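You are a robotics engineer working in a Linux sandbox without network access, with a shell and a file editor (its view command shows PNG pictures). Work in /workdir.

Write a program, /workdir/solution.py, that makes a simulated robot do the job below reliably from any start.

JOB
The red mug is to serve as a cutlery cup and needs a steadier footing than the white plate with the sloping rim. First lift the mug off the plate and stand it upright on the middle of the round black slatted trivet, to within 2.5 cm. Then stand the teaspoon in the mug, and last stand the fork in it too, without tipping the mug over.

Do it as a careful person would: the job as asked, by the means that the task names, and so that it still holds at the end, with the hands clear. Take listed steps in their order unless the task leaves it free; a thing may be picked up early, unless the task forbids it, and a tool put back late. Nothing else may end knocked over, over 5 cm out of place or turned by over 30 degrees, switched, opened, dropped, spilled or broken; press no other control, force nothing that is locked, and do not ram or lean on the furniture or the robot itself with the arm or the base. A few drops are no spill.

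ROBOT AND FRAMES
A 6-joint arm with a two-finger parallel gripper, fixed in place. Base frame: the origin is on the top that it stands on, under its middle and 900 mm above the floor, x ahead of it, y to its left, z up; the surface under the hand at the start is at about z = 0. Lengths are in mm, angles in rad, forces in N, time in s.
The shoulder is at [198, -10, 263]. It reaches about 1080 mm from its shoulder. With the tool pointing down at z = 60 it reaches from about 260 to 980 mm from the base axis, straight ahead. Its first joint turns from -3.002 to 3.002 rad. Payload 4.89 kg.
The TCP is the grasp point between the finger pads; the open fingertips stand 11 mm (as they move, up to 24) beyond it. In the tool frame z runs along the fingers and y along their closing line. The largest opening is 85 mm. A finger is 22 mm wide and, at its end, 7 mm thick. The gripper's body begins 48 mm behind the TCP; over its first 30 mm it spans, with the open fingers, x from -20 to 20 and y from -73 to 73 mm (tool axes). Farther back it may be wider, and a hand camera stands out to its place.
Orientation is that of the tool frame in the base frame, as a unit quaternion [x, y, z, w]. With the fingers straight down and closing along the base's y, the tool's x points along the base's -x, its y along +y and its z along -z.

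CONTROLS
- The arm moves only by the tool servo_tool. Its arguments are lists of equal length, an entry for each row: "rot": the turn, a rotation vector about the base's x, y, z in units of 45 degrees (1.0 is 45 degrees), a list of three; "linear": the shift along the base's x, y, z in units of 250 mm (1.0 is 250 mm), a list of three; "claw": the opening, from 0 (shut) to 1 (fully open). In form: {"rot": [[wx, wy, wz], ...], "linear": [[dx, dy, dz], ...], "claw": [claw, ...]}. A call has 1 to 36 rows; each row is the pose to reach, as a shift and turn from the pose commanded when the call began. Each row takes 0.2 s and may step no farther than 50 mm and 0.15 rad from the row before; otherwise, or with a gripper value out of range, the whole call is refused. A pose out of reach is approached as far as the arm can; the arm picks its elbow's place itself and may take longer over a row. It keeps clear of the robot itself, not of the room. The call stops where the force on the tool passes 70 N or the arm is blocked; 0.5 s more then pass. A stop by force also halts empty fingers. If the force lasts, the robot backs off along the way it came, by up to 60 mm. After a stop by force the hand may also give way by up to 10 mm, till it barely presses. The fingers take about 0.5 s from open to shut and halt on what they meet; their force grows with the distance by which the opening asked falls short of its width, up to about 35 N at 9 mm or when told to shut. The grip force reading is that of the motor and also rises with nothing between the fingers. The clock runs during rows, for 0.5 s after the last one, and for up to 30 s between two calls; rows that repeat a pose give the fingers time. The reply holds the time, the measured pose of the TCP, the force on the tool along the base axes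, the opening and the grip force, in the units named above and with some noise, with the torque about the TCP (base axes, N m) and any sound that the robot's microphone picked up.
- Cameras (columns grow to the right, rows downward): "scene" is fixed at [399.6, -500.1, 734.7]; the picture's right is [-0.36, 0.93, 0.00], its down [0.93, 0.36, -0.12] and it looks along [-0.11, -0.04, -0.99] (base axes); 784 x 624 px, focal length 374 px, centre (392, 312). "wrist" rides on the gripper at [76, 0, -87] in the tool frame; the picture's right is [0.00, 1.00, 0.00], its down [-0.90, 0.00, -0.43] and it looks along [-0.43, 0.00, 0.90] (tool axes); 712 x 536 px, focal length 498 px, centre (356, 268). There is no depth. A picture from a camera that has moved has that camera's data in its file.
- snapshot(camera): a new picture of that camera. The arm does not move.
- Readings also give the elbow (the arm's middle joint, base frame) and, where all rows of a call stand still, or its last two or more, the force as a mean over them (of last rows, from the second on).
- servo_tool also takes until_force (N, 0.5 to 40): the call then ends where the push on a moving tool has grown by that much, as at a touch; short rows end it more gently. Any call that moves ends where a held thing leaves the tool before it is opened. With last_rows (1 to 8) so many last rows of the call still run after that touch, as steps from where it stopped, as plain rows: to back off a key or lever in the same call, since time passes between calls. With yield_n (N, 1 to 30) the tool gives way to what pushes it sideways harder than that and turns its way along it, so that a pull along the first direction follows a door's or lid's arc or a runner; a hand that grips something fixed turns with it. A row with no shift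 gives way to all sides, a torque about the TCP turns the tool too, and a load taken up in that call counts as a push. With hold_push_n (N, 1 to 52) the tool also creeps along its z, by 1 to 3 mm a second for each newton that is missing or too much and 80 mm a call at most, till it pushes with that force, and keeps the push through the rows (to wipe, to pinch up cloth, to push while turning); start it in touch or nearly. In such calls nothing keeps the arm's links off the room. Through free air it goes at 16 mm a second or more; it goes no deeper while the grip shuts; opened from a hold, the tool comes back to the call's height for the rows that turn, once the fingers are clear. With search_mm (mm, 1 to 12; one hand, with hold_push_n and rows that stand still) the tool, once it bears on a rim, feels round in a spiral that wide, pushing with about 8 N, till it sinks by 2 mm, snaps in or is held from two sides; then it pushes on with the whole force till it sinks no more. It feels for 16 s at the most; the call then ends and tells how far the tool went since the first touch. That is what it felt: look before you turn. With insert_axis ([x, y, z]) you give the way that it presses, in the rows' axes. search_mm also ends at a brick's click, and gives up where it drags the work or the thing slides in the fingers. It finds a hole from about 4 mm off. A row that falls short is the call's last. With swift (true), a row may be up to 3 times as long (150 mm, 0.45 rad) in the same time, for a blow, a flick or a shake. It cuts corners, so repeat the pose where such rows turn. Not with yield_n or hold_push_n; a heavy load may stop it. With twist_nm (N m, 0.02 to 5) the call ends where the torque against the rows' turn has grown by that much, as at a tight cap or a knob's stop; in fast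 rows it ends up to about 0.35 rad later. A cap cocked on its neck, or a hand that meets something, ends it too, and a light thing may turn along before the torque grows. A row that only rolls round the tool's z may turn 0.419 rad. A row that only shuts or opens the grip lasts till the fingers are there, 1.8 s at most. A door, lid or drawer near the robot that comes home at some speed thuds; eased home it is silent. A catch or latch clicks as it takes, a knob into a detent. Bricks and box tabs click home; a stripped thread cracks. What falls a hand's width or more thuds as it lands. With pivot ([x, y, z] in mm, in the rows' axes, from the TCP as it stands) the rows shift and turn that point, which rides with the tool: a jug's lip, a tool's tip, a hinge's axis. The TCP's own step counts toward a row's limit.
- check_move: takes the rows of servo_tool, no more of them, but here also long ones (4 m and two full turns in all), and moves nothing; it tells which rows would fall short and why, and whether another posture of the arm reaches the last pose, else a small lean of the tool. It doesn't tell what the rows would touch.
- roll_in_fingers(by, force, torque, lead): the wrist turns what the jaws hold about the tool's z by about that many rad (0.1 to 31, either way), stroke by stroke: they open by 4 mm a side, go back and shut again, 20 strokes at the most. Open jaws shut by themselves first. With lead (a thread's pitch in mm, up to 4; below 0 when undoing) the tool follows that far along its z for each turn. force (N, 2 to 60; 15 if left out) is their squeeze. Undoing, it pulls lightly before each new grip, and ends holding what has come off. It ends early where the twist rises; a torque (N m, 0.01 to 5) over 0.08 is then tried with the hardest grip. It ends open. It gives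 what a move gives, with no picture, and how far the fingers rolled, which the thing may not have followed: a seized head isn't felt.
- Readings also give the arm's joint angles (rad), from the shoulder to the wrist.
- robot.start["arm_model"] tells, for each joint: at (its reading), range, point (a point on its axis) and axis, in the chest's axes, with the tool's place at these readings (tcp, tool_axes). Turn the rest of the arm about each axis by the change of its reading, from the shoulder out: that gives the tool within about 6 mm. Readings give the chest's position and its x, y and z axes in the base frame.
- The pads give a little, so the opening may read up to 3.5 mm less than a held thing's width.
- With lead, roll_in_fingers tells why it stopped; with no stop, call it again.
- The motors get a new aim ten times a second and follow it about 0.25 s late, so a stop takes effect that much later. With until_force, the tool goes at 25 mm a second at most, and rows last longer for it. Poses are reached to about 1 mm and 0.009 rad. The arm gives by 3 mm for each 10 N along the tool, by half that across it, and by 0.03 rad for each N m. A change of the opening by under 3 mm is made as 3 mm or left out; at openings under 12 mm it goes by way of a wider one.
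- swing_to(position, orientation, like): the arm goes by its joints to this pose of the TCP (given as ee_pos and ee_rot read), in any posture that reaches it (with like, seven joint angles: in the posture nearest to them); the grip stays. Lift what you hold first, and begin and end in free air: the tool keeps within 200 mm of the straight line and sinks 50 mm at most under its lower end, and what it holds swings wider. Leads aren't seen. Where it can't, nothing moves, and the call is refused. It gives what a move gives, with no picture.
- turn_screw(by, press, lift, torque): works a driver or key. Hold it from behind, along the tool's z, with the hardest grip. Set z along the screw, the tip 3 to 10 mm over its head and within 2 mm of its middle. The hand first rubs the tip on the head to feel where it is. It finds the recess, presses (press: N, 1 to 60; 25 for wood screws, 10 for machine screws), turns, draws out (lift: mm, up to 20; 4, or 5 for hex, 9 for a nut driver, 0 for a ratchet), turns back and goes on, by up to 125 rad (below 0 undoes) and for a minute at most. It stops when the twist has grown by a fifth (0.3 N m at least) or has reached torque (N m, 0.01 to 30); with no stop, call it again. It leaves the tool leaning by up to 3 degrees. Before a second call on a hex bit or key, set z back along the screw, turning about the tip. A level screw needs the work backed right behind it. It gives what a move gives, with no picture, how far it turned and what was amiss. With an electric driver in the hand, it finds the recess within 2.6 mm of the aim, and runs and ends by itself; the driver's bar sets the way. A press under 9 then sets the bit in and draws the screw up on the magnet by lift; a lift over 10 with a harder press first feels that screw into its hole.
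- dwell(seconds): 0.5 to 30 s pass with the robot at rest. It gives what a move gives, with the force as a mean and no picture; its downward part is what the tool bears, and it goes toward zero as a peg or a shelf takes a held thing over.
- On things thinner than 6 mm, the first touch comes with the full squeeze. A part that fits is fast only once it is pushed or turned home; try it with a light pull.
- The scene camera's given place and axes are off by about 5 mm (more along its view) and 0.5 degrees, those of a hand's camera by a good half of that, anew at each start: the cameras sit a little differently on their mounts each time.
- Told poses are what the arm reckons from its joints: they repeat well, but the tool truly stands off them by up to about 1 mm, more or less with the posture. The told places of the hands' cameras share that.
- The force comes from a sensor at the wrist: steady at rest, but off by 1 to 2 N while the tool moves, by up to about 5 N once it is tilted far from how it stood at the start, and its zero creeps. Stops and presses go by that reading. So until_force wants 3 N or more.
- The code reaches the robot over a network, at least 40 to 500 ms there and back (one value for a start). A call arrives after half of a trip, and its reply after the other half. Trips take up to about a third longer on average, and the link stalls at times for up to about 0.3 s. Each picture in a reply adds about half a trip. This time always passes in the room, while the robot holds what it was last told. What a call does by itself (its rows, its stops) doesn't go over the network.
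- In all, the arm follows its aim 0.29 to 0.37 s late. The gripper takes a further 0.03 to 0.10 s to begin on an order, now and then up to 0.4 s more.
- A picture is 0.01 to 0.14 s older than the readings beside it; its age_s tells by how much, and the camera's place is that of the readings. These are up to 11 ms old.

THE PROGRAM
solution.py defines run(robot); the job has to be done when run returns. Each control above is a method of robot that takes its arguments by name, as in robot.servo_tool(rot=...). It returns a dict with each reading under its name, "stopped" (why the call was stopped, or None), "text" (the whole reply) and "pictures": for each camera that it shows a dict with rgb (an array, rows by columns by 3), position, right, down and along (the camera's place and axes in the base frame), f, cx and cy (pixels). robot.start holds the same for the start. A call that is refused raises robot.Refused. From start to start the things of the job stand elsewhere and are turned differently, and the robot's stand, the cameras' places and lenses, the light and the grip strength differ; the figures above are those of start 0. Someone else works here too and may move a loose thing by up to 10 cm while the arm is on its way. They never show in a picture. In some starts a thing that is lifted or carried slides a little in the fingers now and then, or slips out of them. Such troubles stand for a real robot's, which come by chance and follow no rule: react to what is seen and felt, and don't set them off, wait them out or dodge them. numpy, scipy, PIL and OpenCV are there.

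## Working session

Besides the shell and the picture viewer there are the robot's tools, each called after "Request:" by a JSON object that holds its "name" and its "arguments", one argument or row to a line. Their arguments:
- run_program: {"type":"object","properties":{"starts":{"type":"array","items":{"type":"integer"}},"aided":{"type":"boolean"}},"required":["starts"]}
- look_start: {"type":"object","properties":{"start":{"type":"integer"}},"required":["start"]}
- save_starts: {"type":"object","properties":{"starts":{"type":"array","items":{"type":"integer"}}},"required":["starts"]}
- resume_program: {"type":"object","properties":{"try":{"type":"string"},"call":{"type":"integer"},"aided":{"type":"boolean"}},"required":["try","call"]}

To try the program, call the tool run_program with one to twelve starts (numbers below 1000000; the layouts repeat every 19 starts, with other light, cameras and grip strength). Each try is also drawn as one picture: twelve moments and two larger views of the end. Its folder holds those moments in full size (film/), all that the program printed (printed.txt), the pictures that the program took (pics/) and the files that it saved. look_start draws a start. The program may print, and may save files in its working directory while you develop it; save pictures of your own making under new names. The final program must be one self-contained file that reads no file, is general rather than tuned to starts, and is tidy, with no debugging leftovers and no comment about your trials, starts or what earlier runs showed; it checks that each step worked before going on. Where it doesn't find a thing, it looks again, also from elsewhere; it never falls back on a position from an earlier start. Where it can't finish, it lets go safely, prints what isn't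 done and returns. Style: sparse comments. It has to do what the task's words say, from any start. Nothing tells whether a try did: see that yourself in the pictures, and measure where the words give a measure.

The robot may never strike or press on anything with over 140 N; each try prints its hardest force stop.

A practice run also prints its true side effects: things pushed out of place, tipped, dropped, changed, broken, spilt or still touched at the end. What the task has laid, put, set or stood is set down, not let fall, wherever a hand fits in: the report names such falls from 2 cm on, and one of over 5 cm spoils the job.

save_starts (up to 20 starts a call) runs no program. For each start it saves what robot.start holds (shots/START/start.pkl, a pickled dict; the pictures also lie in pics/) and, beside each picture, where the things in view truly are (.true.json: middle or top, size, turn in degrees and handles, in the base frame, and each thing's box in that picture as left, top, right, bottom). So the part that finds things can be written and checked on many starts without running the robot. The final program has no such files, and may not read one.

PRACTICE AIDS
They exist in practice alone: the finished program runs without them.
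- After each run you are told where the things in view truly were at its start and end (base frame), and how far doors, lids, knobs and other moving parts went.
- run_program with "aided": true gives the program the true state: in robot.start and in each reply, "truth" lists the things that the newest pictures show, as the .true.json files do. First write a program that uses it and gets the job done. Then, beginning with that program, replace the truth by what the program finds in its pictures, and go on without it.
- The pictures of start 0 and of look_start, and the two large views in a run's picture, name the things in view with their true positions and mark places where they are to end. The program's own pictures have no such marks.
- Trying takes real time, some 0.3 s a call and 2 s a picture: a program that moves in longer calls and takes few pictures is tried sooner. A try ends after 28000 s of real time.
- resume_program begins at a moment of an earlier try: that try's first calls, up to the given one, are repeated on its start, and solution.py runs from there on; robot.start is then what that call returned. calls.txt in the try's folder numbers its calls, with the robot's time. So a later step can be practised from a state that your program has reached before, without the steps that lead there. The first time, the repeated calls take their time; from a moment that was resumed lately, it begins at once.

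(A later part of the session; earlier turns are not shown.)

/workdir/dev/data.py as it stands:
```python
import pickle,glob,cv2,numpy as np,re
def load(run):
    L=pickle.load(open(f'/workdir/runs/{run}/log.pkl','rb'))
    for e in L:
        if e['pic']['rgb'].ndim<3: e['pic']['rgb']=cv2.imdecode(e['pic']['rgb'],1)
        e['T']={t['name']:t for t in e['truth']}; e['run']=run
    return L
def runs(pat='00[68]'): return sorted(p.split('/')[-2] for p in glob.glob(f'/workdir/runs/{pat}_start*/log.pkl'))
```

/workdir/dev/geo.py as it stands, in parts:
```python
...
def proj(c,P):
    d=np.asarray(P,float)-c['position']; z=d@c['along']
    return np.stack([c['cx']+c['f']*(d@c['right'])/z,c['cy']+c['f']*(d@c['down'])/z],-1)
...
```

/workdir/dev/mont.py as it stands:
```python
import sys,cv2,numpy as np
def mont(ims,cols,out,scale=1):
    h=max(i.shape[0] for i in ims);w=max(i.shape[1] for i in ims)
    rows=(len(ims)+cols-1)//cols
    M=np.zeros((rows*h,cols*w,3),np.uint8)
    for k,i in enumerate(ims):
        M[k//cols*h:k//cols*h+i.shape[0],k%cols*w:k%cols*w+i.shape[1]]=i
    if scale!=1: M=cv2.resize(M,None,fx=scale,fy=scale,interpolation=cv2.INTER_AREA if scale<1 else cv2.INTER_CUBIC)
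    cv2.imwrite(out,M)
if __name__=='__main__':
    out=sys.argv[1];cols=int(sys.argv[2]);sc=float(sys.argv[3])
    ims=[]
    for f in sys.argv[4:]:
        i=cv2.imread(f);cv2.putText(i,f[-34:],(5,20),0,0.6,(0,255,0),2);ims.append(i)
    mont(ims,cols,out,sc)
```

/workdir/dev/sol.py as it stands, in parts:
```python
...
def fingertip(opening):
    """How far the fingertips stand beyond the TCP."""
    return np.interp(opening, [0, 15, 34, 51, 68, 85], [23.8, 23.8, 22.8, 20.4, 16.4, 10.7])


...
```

View /workdir/dev/a.png

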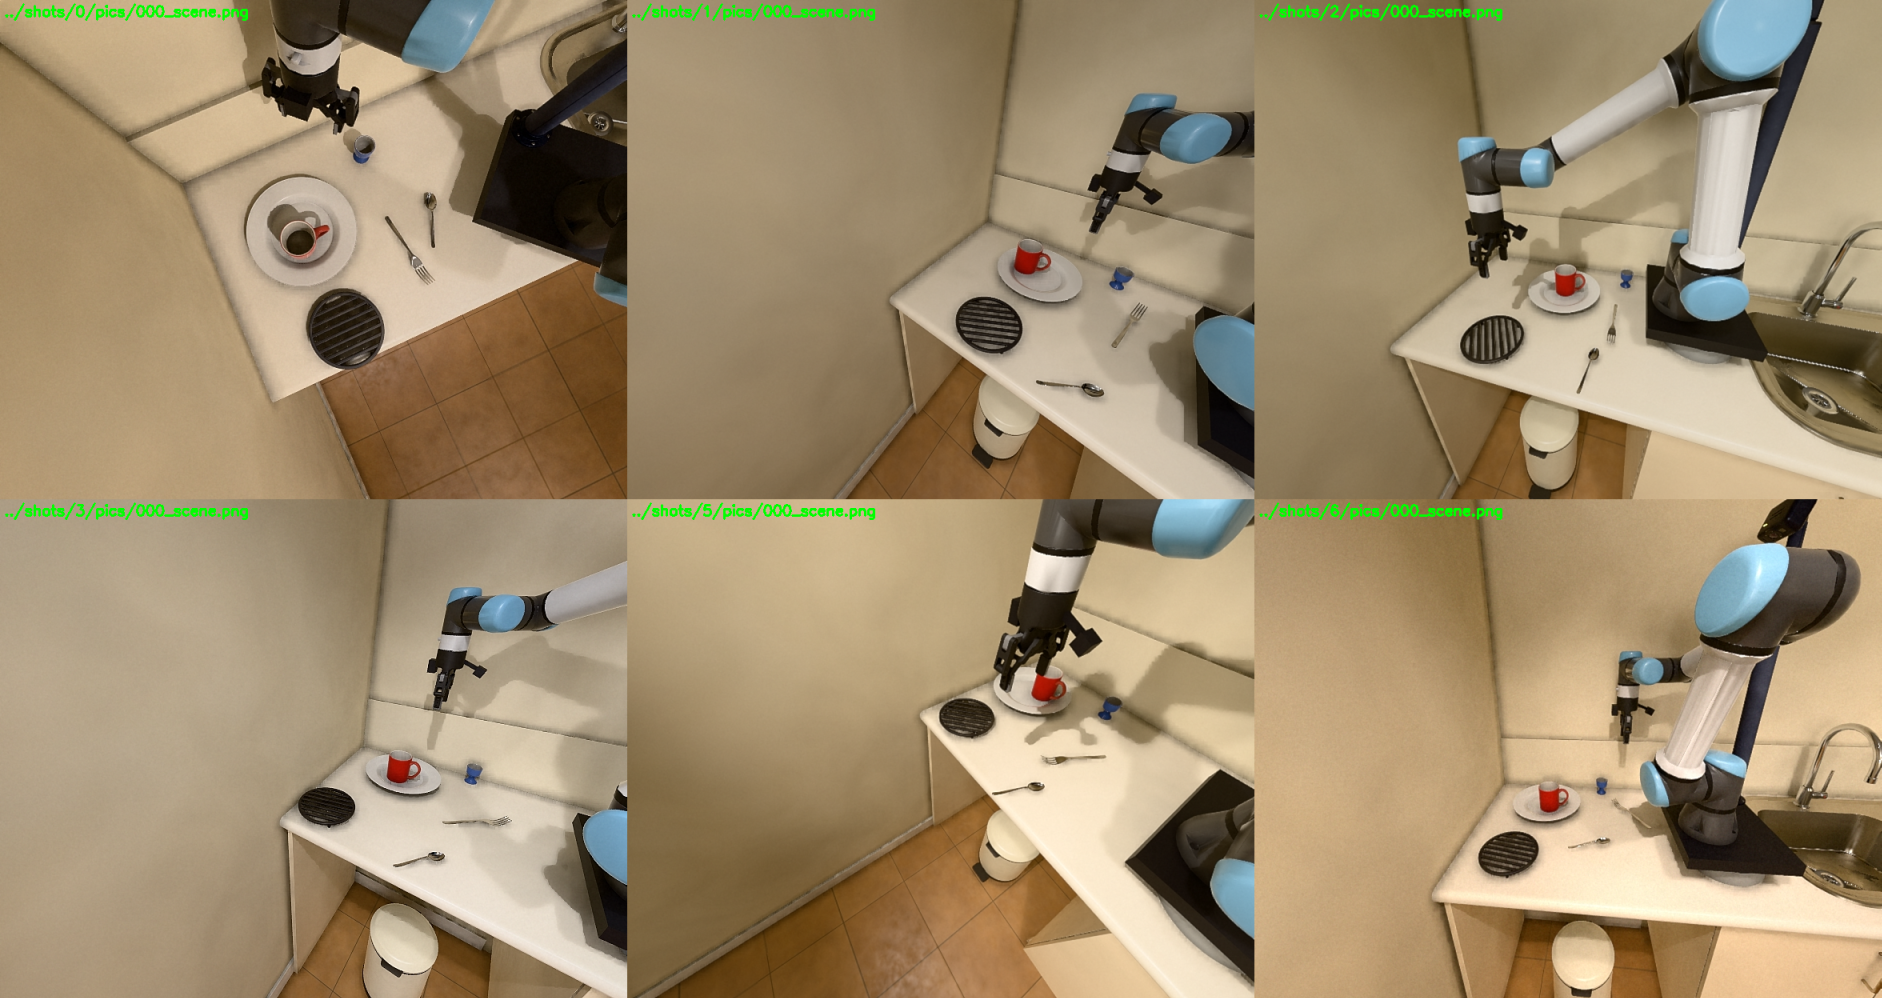

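View /workdir/dev/b.png

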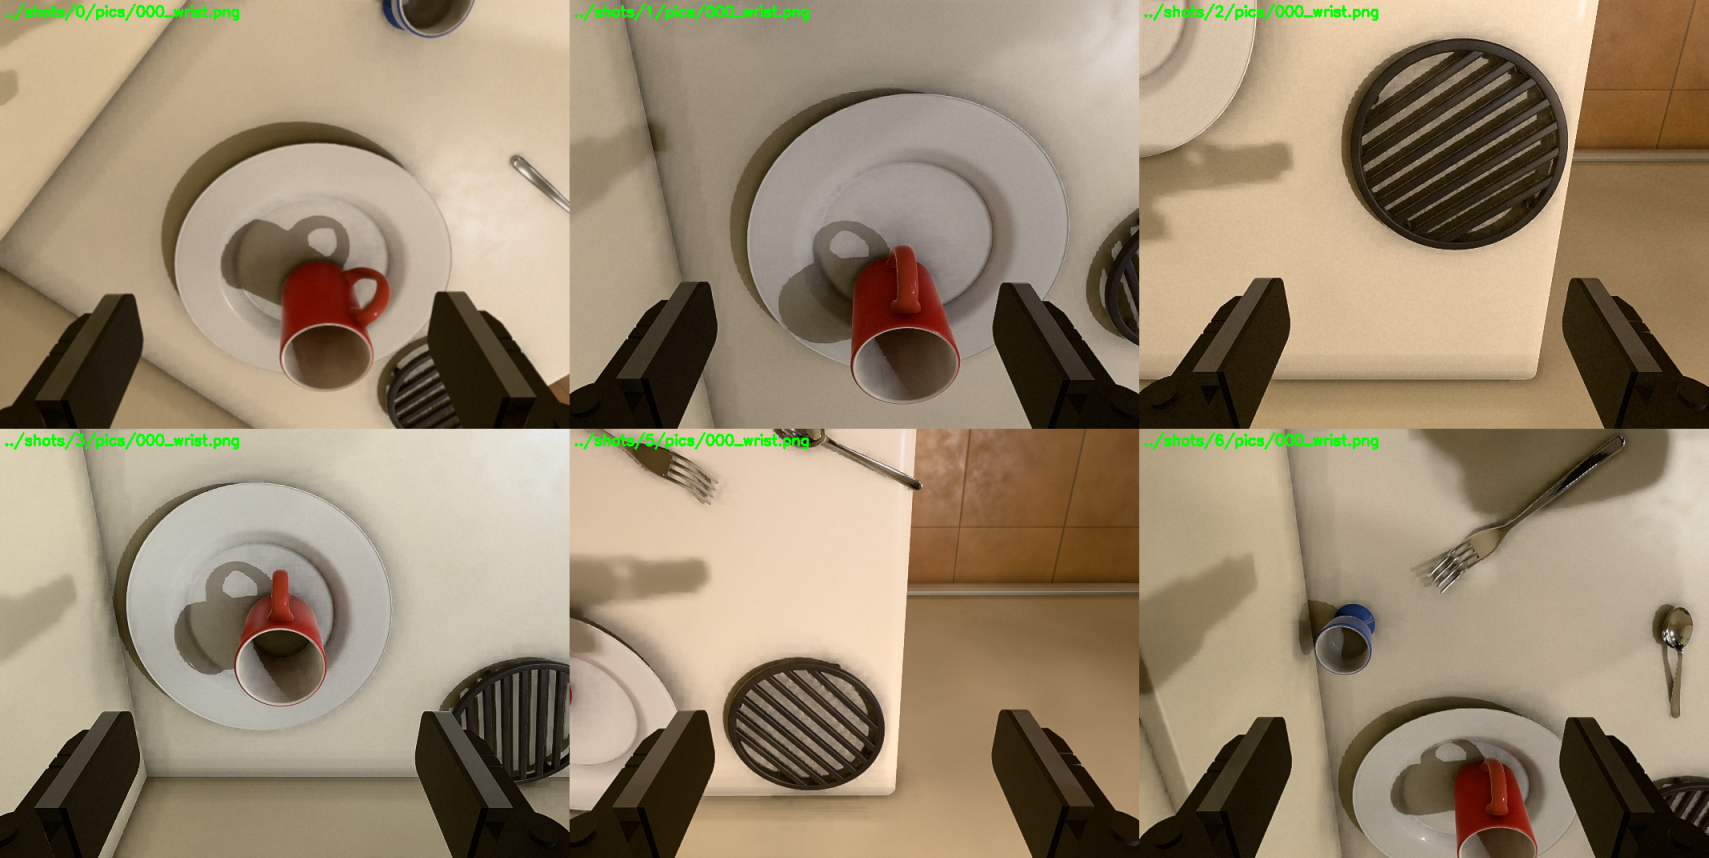

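```bash
cd /workdir/dev; cat > seq.py <<'E'
import sys,cv2
from data import *
from mont import mont
run=sys.argv[1]; pat=sys.argv[2]; cols=int(sys.argv[3]); sc=float(sys.argv[4])
ims=[]
for r in runs(run) if '_' not in run else [run]:
  for i,e in enumerate(load(r)):
    if e['cam']=='wrist' and re.fullmatch(pat,e['tag']):
        im=e['pic']['rgb'][:,:,::-1].copy(); cv2.putText(im,f"{r} {i} {e['tag']}",(5,25),0,0.9,(0,255,0),2); ims.append(im)
mont(ims,cols,'a.png',sc); print(len(ims))
E
python seq.py 008_start5 '.*' 5 0.55
```

```text
27
```

View /workdir/dev/a.png

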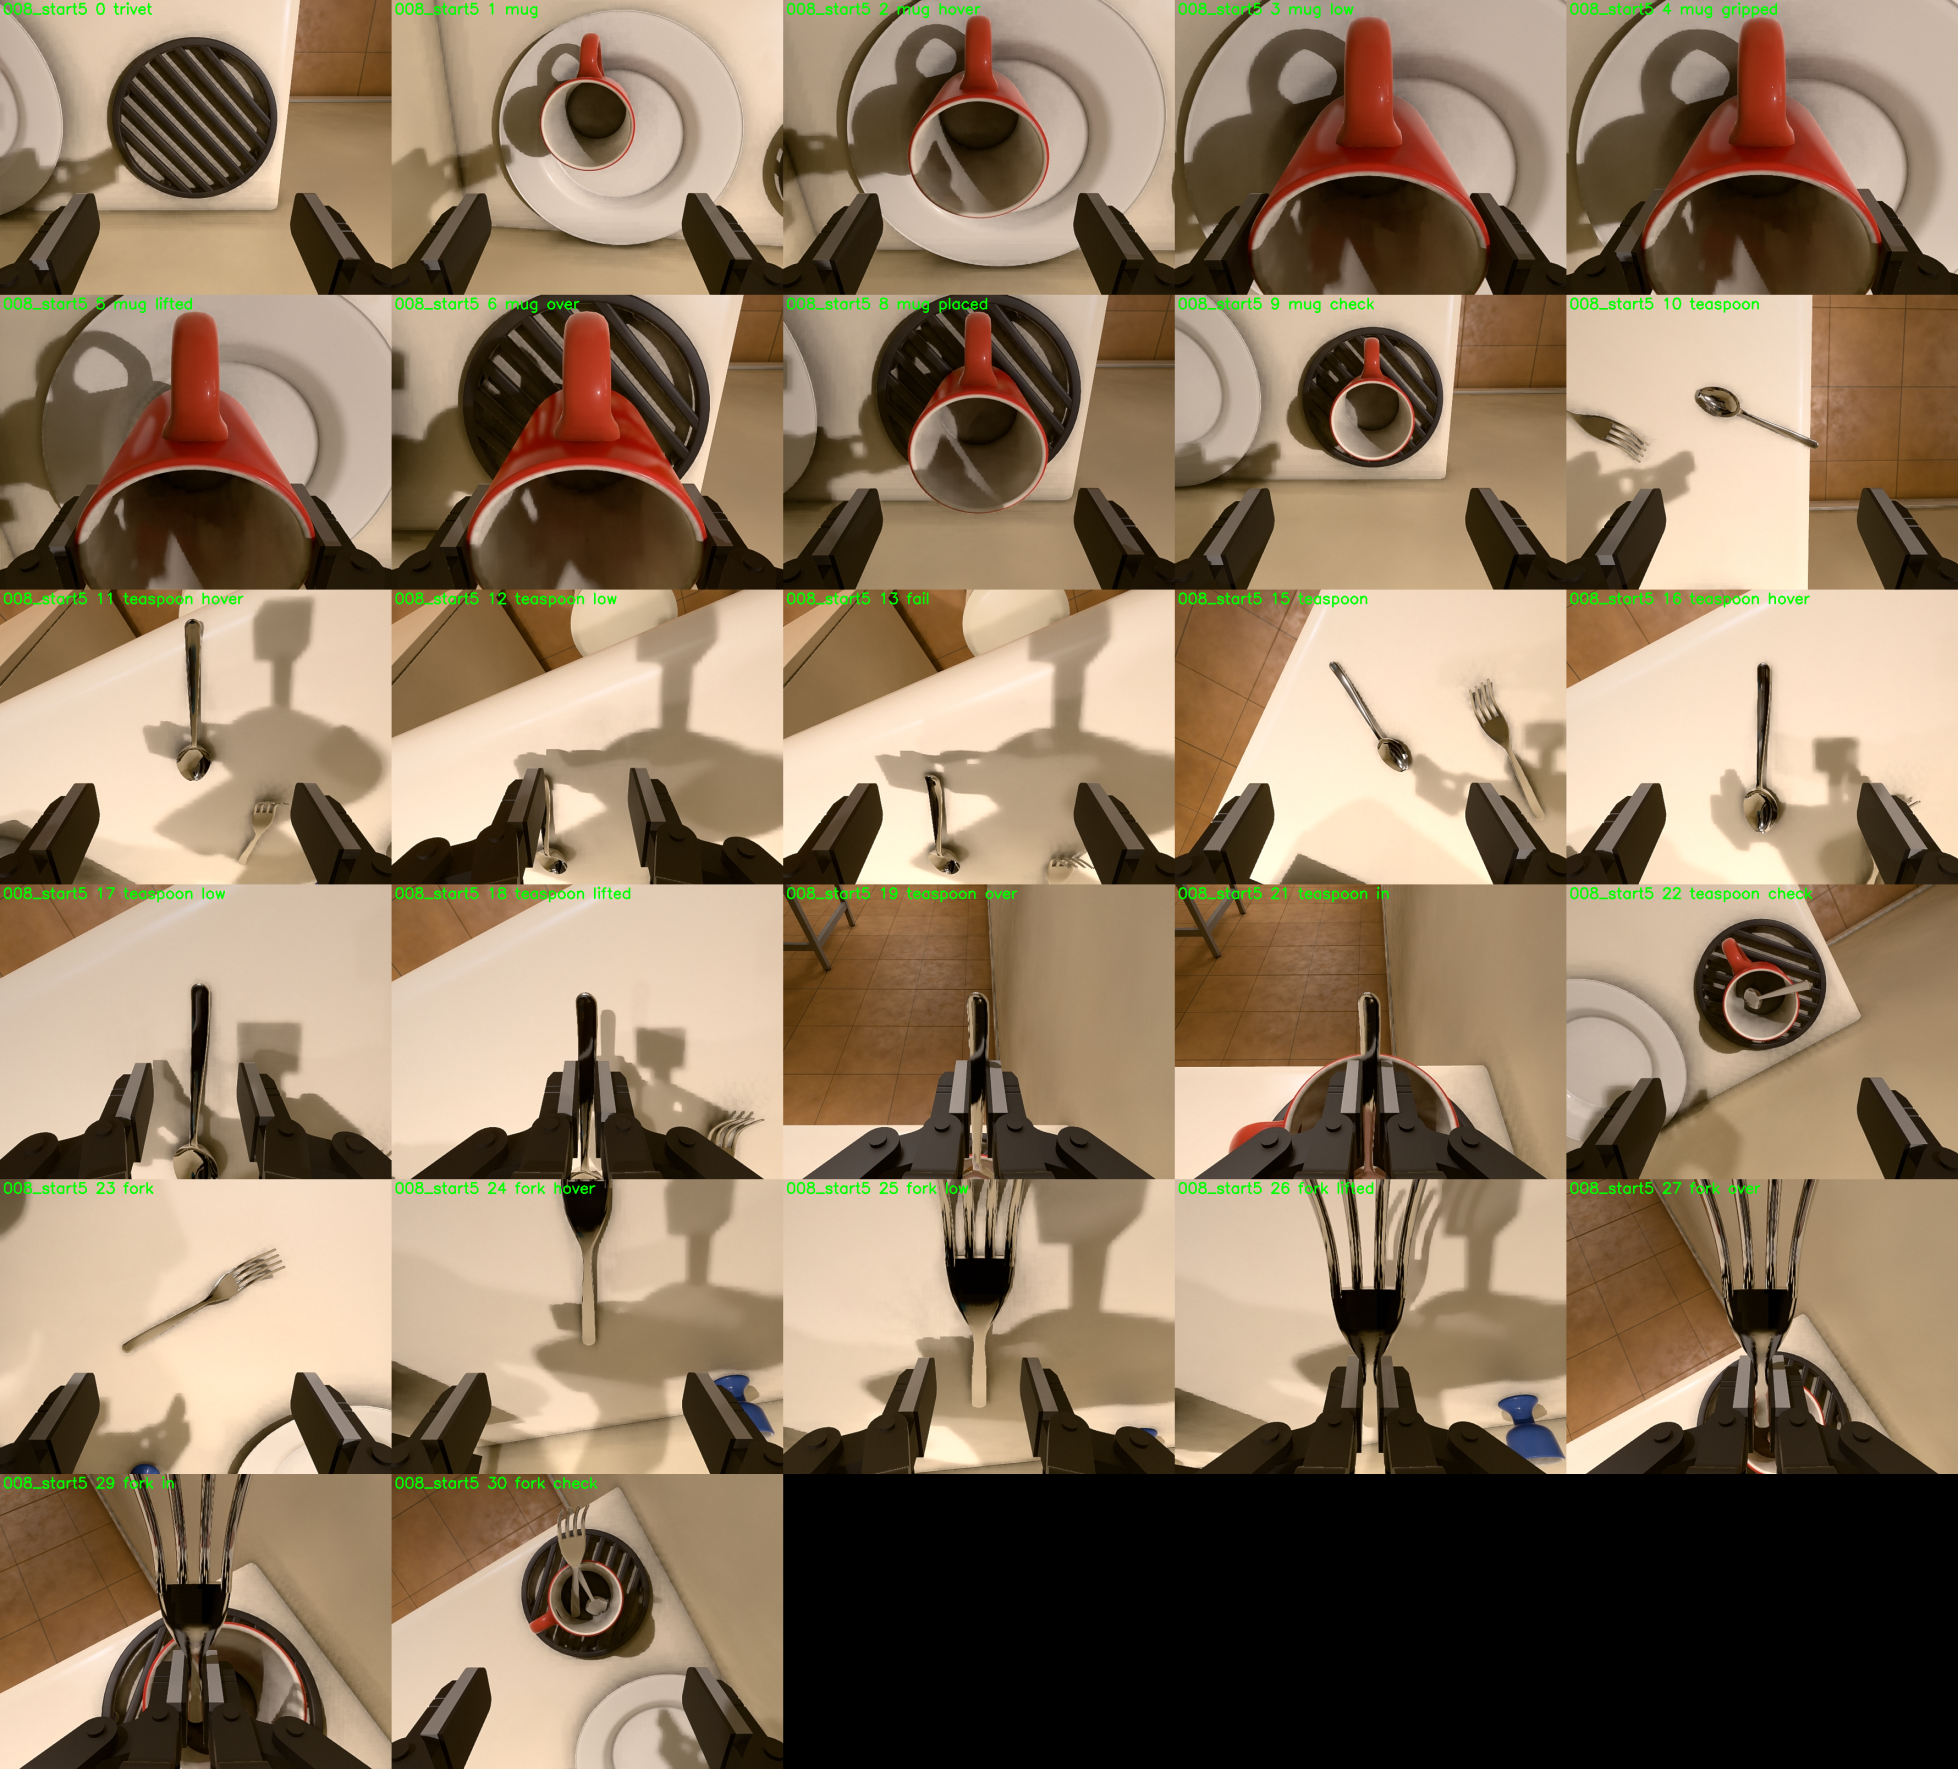

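```bash
cd /workdir/dev; cat > t7.py <<'E'
from data import *
from geo import proj
from mont import mont
import sol as S
ims=[]
L=load('008_start5')
for i in (0,17,18):
    e=L[i]; c={k:(np.array(v,float) if isinstance(v,list) else v) for k,v in e['pic'].items()}
    im=(255*(c['rgb'][:,:,::-1]/255.)**0.55).astype(np.uint8); im=cv2.resize(im,None,fx=2,fy=2,interpolation=cv2.INTER_CUBIC)
    w=e['width']; tip=S.fingertip(w); print(w,tip,{k:v for k,v in c.items() if k!='rgb'})
    print((c['position']-e['p'])@e['R'], c['along']@e['R'], c['right']@e['R'])
    for s in (-1,1):
        P=np.array([(11,s*(w/2+7),tip),(11,s*w/2,tip),(-11,s*w/2,tip),(-11,s*w/2,tip-37),(11,s*w/2,tip-37),(11,s*w/2,tip)])
        uv=proj(c,P@e['R'].T+e['p'])*2+0.5
        cv2.polylines(im,[uv.round().astype(np.int32)],False,(0,255,0),1)
    ims.append(im[560:])
mont(ims,1,'a.png')
E
./build.sh 10_head.py 20_model.py 30_plan.py 35_plan2.py 90_aided.py; python t7.py
```

```text
85.1 10.7 {'position': array([609.3,  91.9, 307.8]), 'right': array([-6.0e-04,  1.0e+00,  2.7e-03]), 'down': array([ 9.451e-01, -4.000e-04,  3.267e-01]), 'along': array([ 0.3267,  0.0028, -0.9451]), 'f': 497.5, 'cx': 356.0, 'cy': 268.0, 'age_s': 0.032}
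[ 76.3737219   -0.19679082 -85.86452047] [-0.43218308 -0.00166152  0.90175926] [-0.00132215  1.00000215  0.00126678]
40.1 21.938823529411764 {'position': array([384.2, 191.7, 126.3]), 'right': array([ 0.9055, -0.4243, -0.0011]), 'down': array([-0.3833, -0.819 ,  0.427 ]), 'along': array([-0.1821, -0.3862, -0.9043]), 'f': 497.5, 'cx': 356.0, 'cy': 268.0, 'age_s': 0.018}
[ 75.33897113   0.37713463 -86.11293282] [-4.30439982e-01  7.49697115e-04  9.02657299e-01] [-7.06466609e-04  9.99980002e-01 -1.20304084e-03]
8.0 23.8 {'position': array([385. , 192.1, 160.6]), 'right': array([ 9.055e-01, -4.245e-01,  7.000e-04]), 'down': array([-0.3828, -0.816 ,  0.4329]), 'along': array([-0.1832, -0.3923, -0.9014]), 'f': 497.5, 'cx': 356.0, 'cy': 268.0, 'age_s': 0.043}
[ 75.67108322   0.30036693 -86.20908853] [-4.30476720e-01  4.34224526e-04  9.02592430e-01] [ 7.98913402e-04  1.00006517e+00 -8.59404542e-05]
```

View /workdir/dev/a.png

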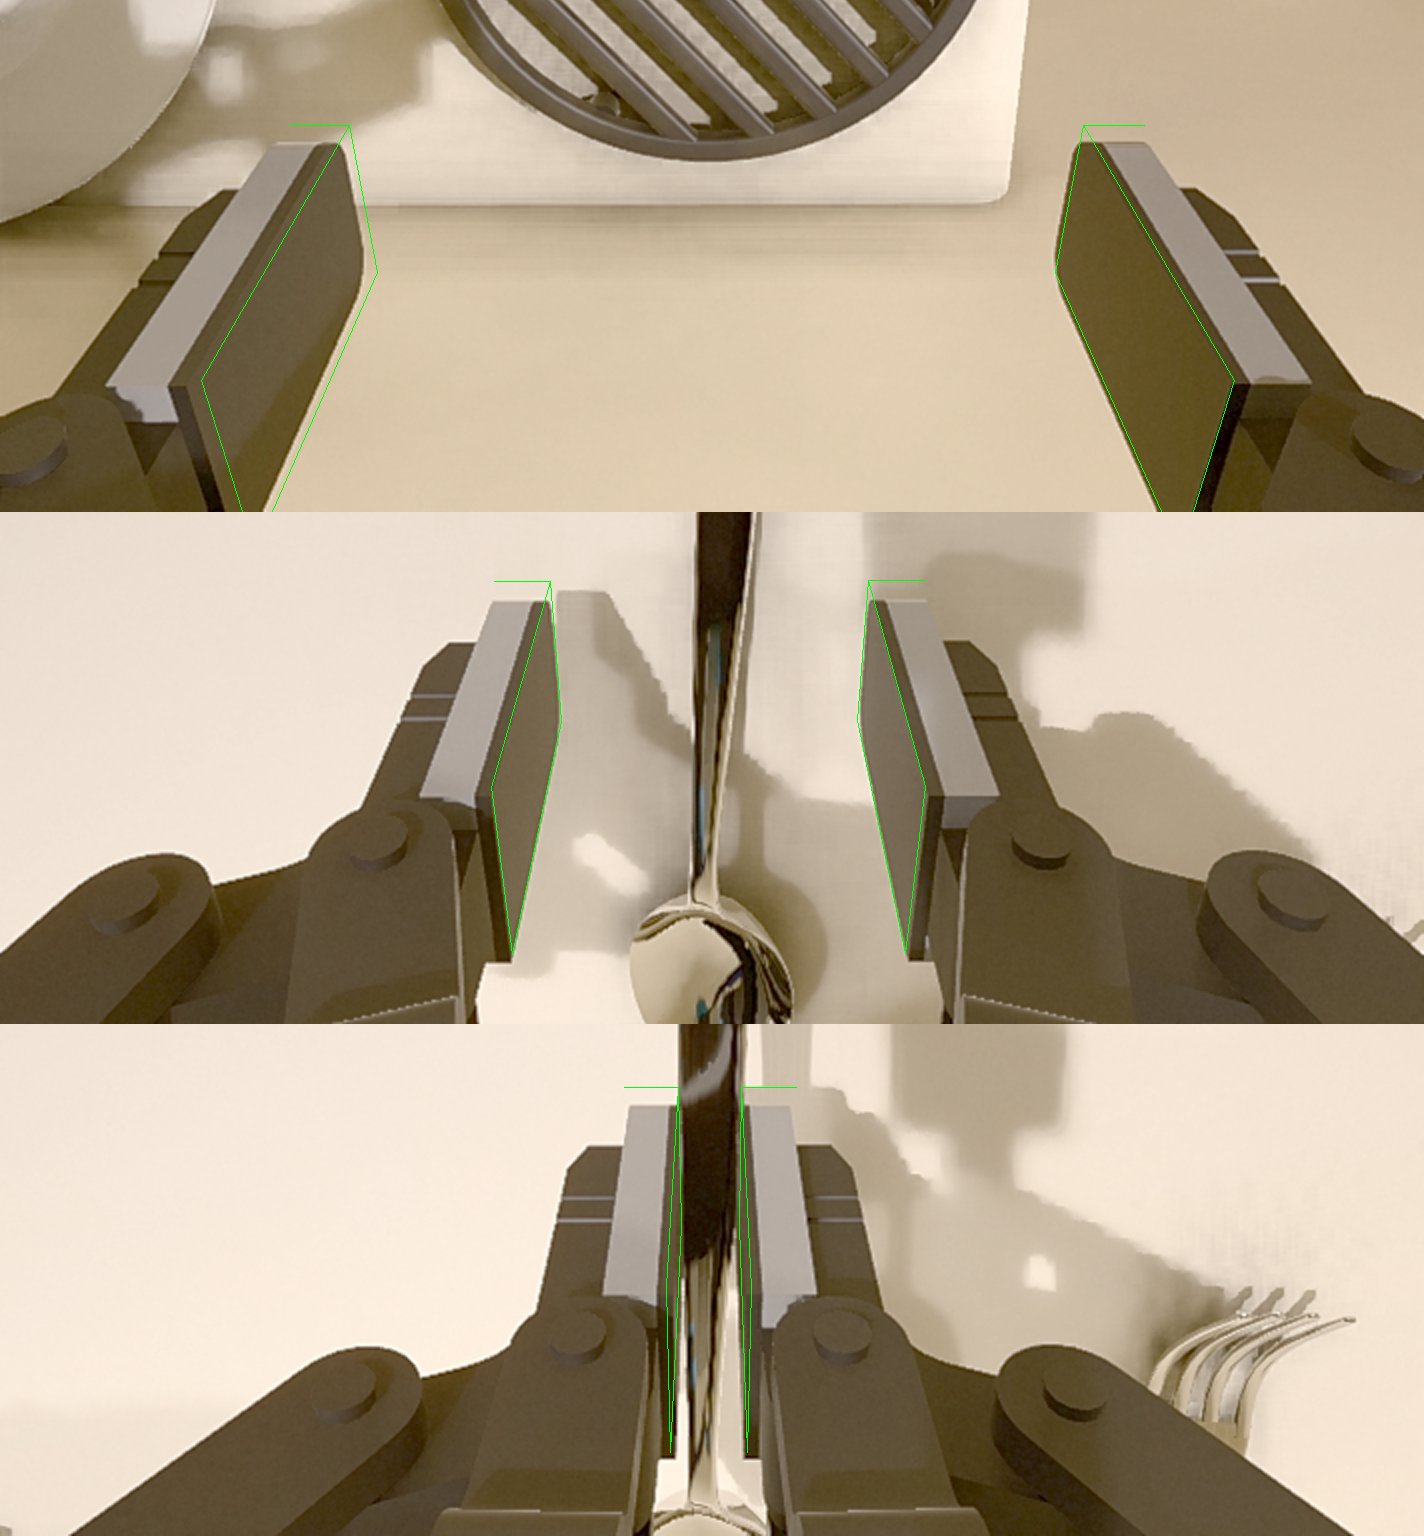

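```bash
cd /workdir/dev; python - <<'E'
from data import *
from mont import mont
ims=[]
for r in runs():
    L=load(r)
    m=[(e['tag'],e['T']['mug']['centre'],e['T']['mug']['tilt'],e['T']['mug']['foot_top_z']) for e in L if 'mug' in e['T'] and e['tag'] in('mug','mug hover','mug low','fail')]
    if len({tuple(x[1]) for x in m if x[0]!='fail'})>1: print(r,m)
for r in ['008_start5','006_start1','008_start9','008_start12','008_start14','006_start6']:
    e=[e for e in load(r) if e['tag']=='mug hover'][-1]
    ims.append(e['pic']['rgb'][:430,160:560,::-1])
mont(ims,3,'a.png',1.6)
E
```

```text
006_start0 [('mug', [318.0, -557.0, 54.0], 0, [6.0, 101.0]), ('mug hover', [294.0, -585.0, 54.0], 0, [6.0, 101.0]), ('mug hover', [294.0, -585.0, 54.0], 0, [6.0, 101.0])]
008_start11 [('mug', [668.0, -55.0, 54.0], 0, [6.0, 101.0]), ('mug hover', [716.0, -98.0, 54.0], 0, [6.0, 101.0]), ('mug hover', [716.0, -98.0, 54.0], 0, [6.0, 101.0]), ('mug low', [716.0, -98.0, 54.0], 0, [6.0, 101.0])]
008_start2 [('mug', [419.0, -88.0, 54.0], 0, [6.0, 101.0]), ('mug hover', [440.0, -65.0, 54.0], 0, [6.0, 101.0]), ('mug hover', [440.0, -65.0, 54.0], 0, [6.0, 101.0]), ('mug low', [440.0, -65.0, 54.0], 0, [6.0, 101.0])]
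008_start9 [('mug', [530.0, -144.0, 54.0], 0, [6.0, 101.0]), ('mug hover', [530.0, -144.0, 54.0], 0, [6.0, 101.0]), ('mug low', [530.0, -144.0, 54.0], 0, [6.0, 101.0]), ('fail', [530.0, -112.0, 54.0], 0, [6.0, 101.0]), ('fail', [530.0, -112.0, 54.0], 0, [6.0, 101.0]), ('mug', [530.0, -112.0, 54.0], 0, [6.0, 101.0]), ('mug hover', [530.0, -112.0, 54.0], 0, [6.0, 101.0]), ('mug low', [530.0, -112.0, 54.0], 0, [6.0, 101.0]), ('fail', [643.0, 159.0, 66.0], 0, [18.0, 113.0]), ('fail', [643.0, 159.0, 66.0], 0, [18.0, 113.0])]
```

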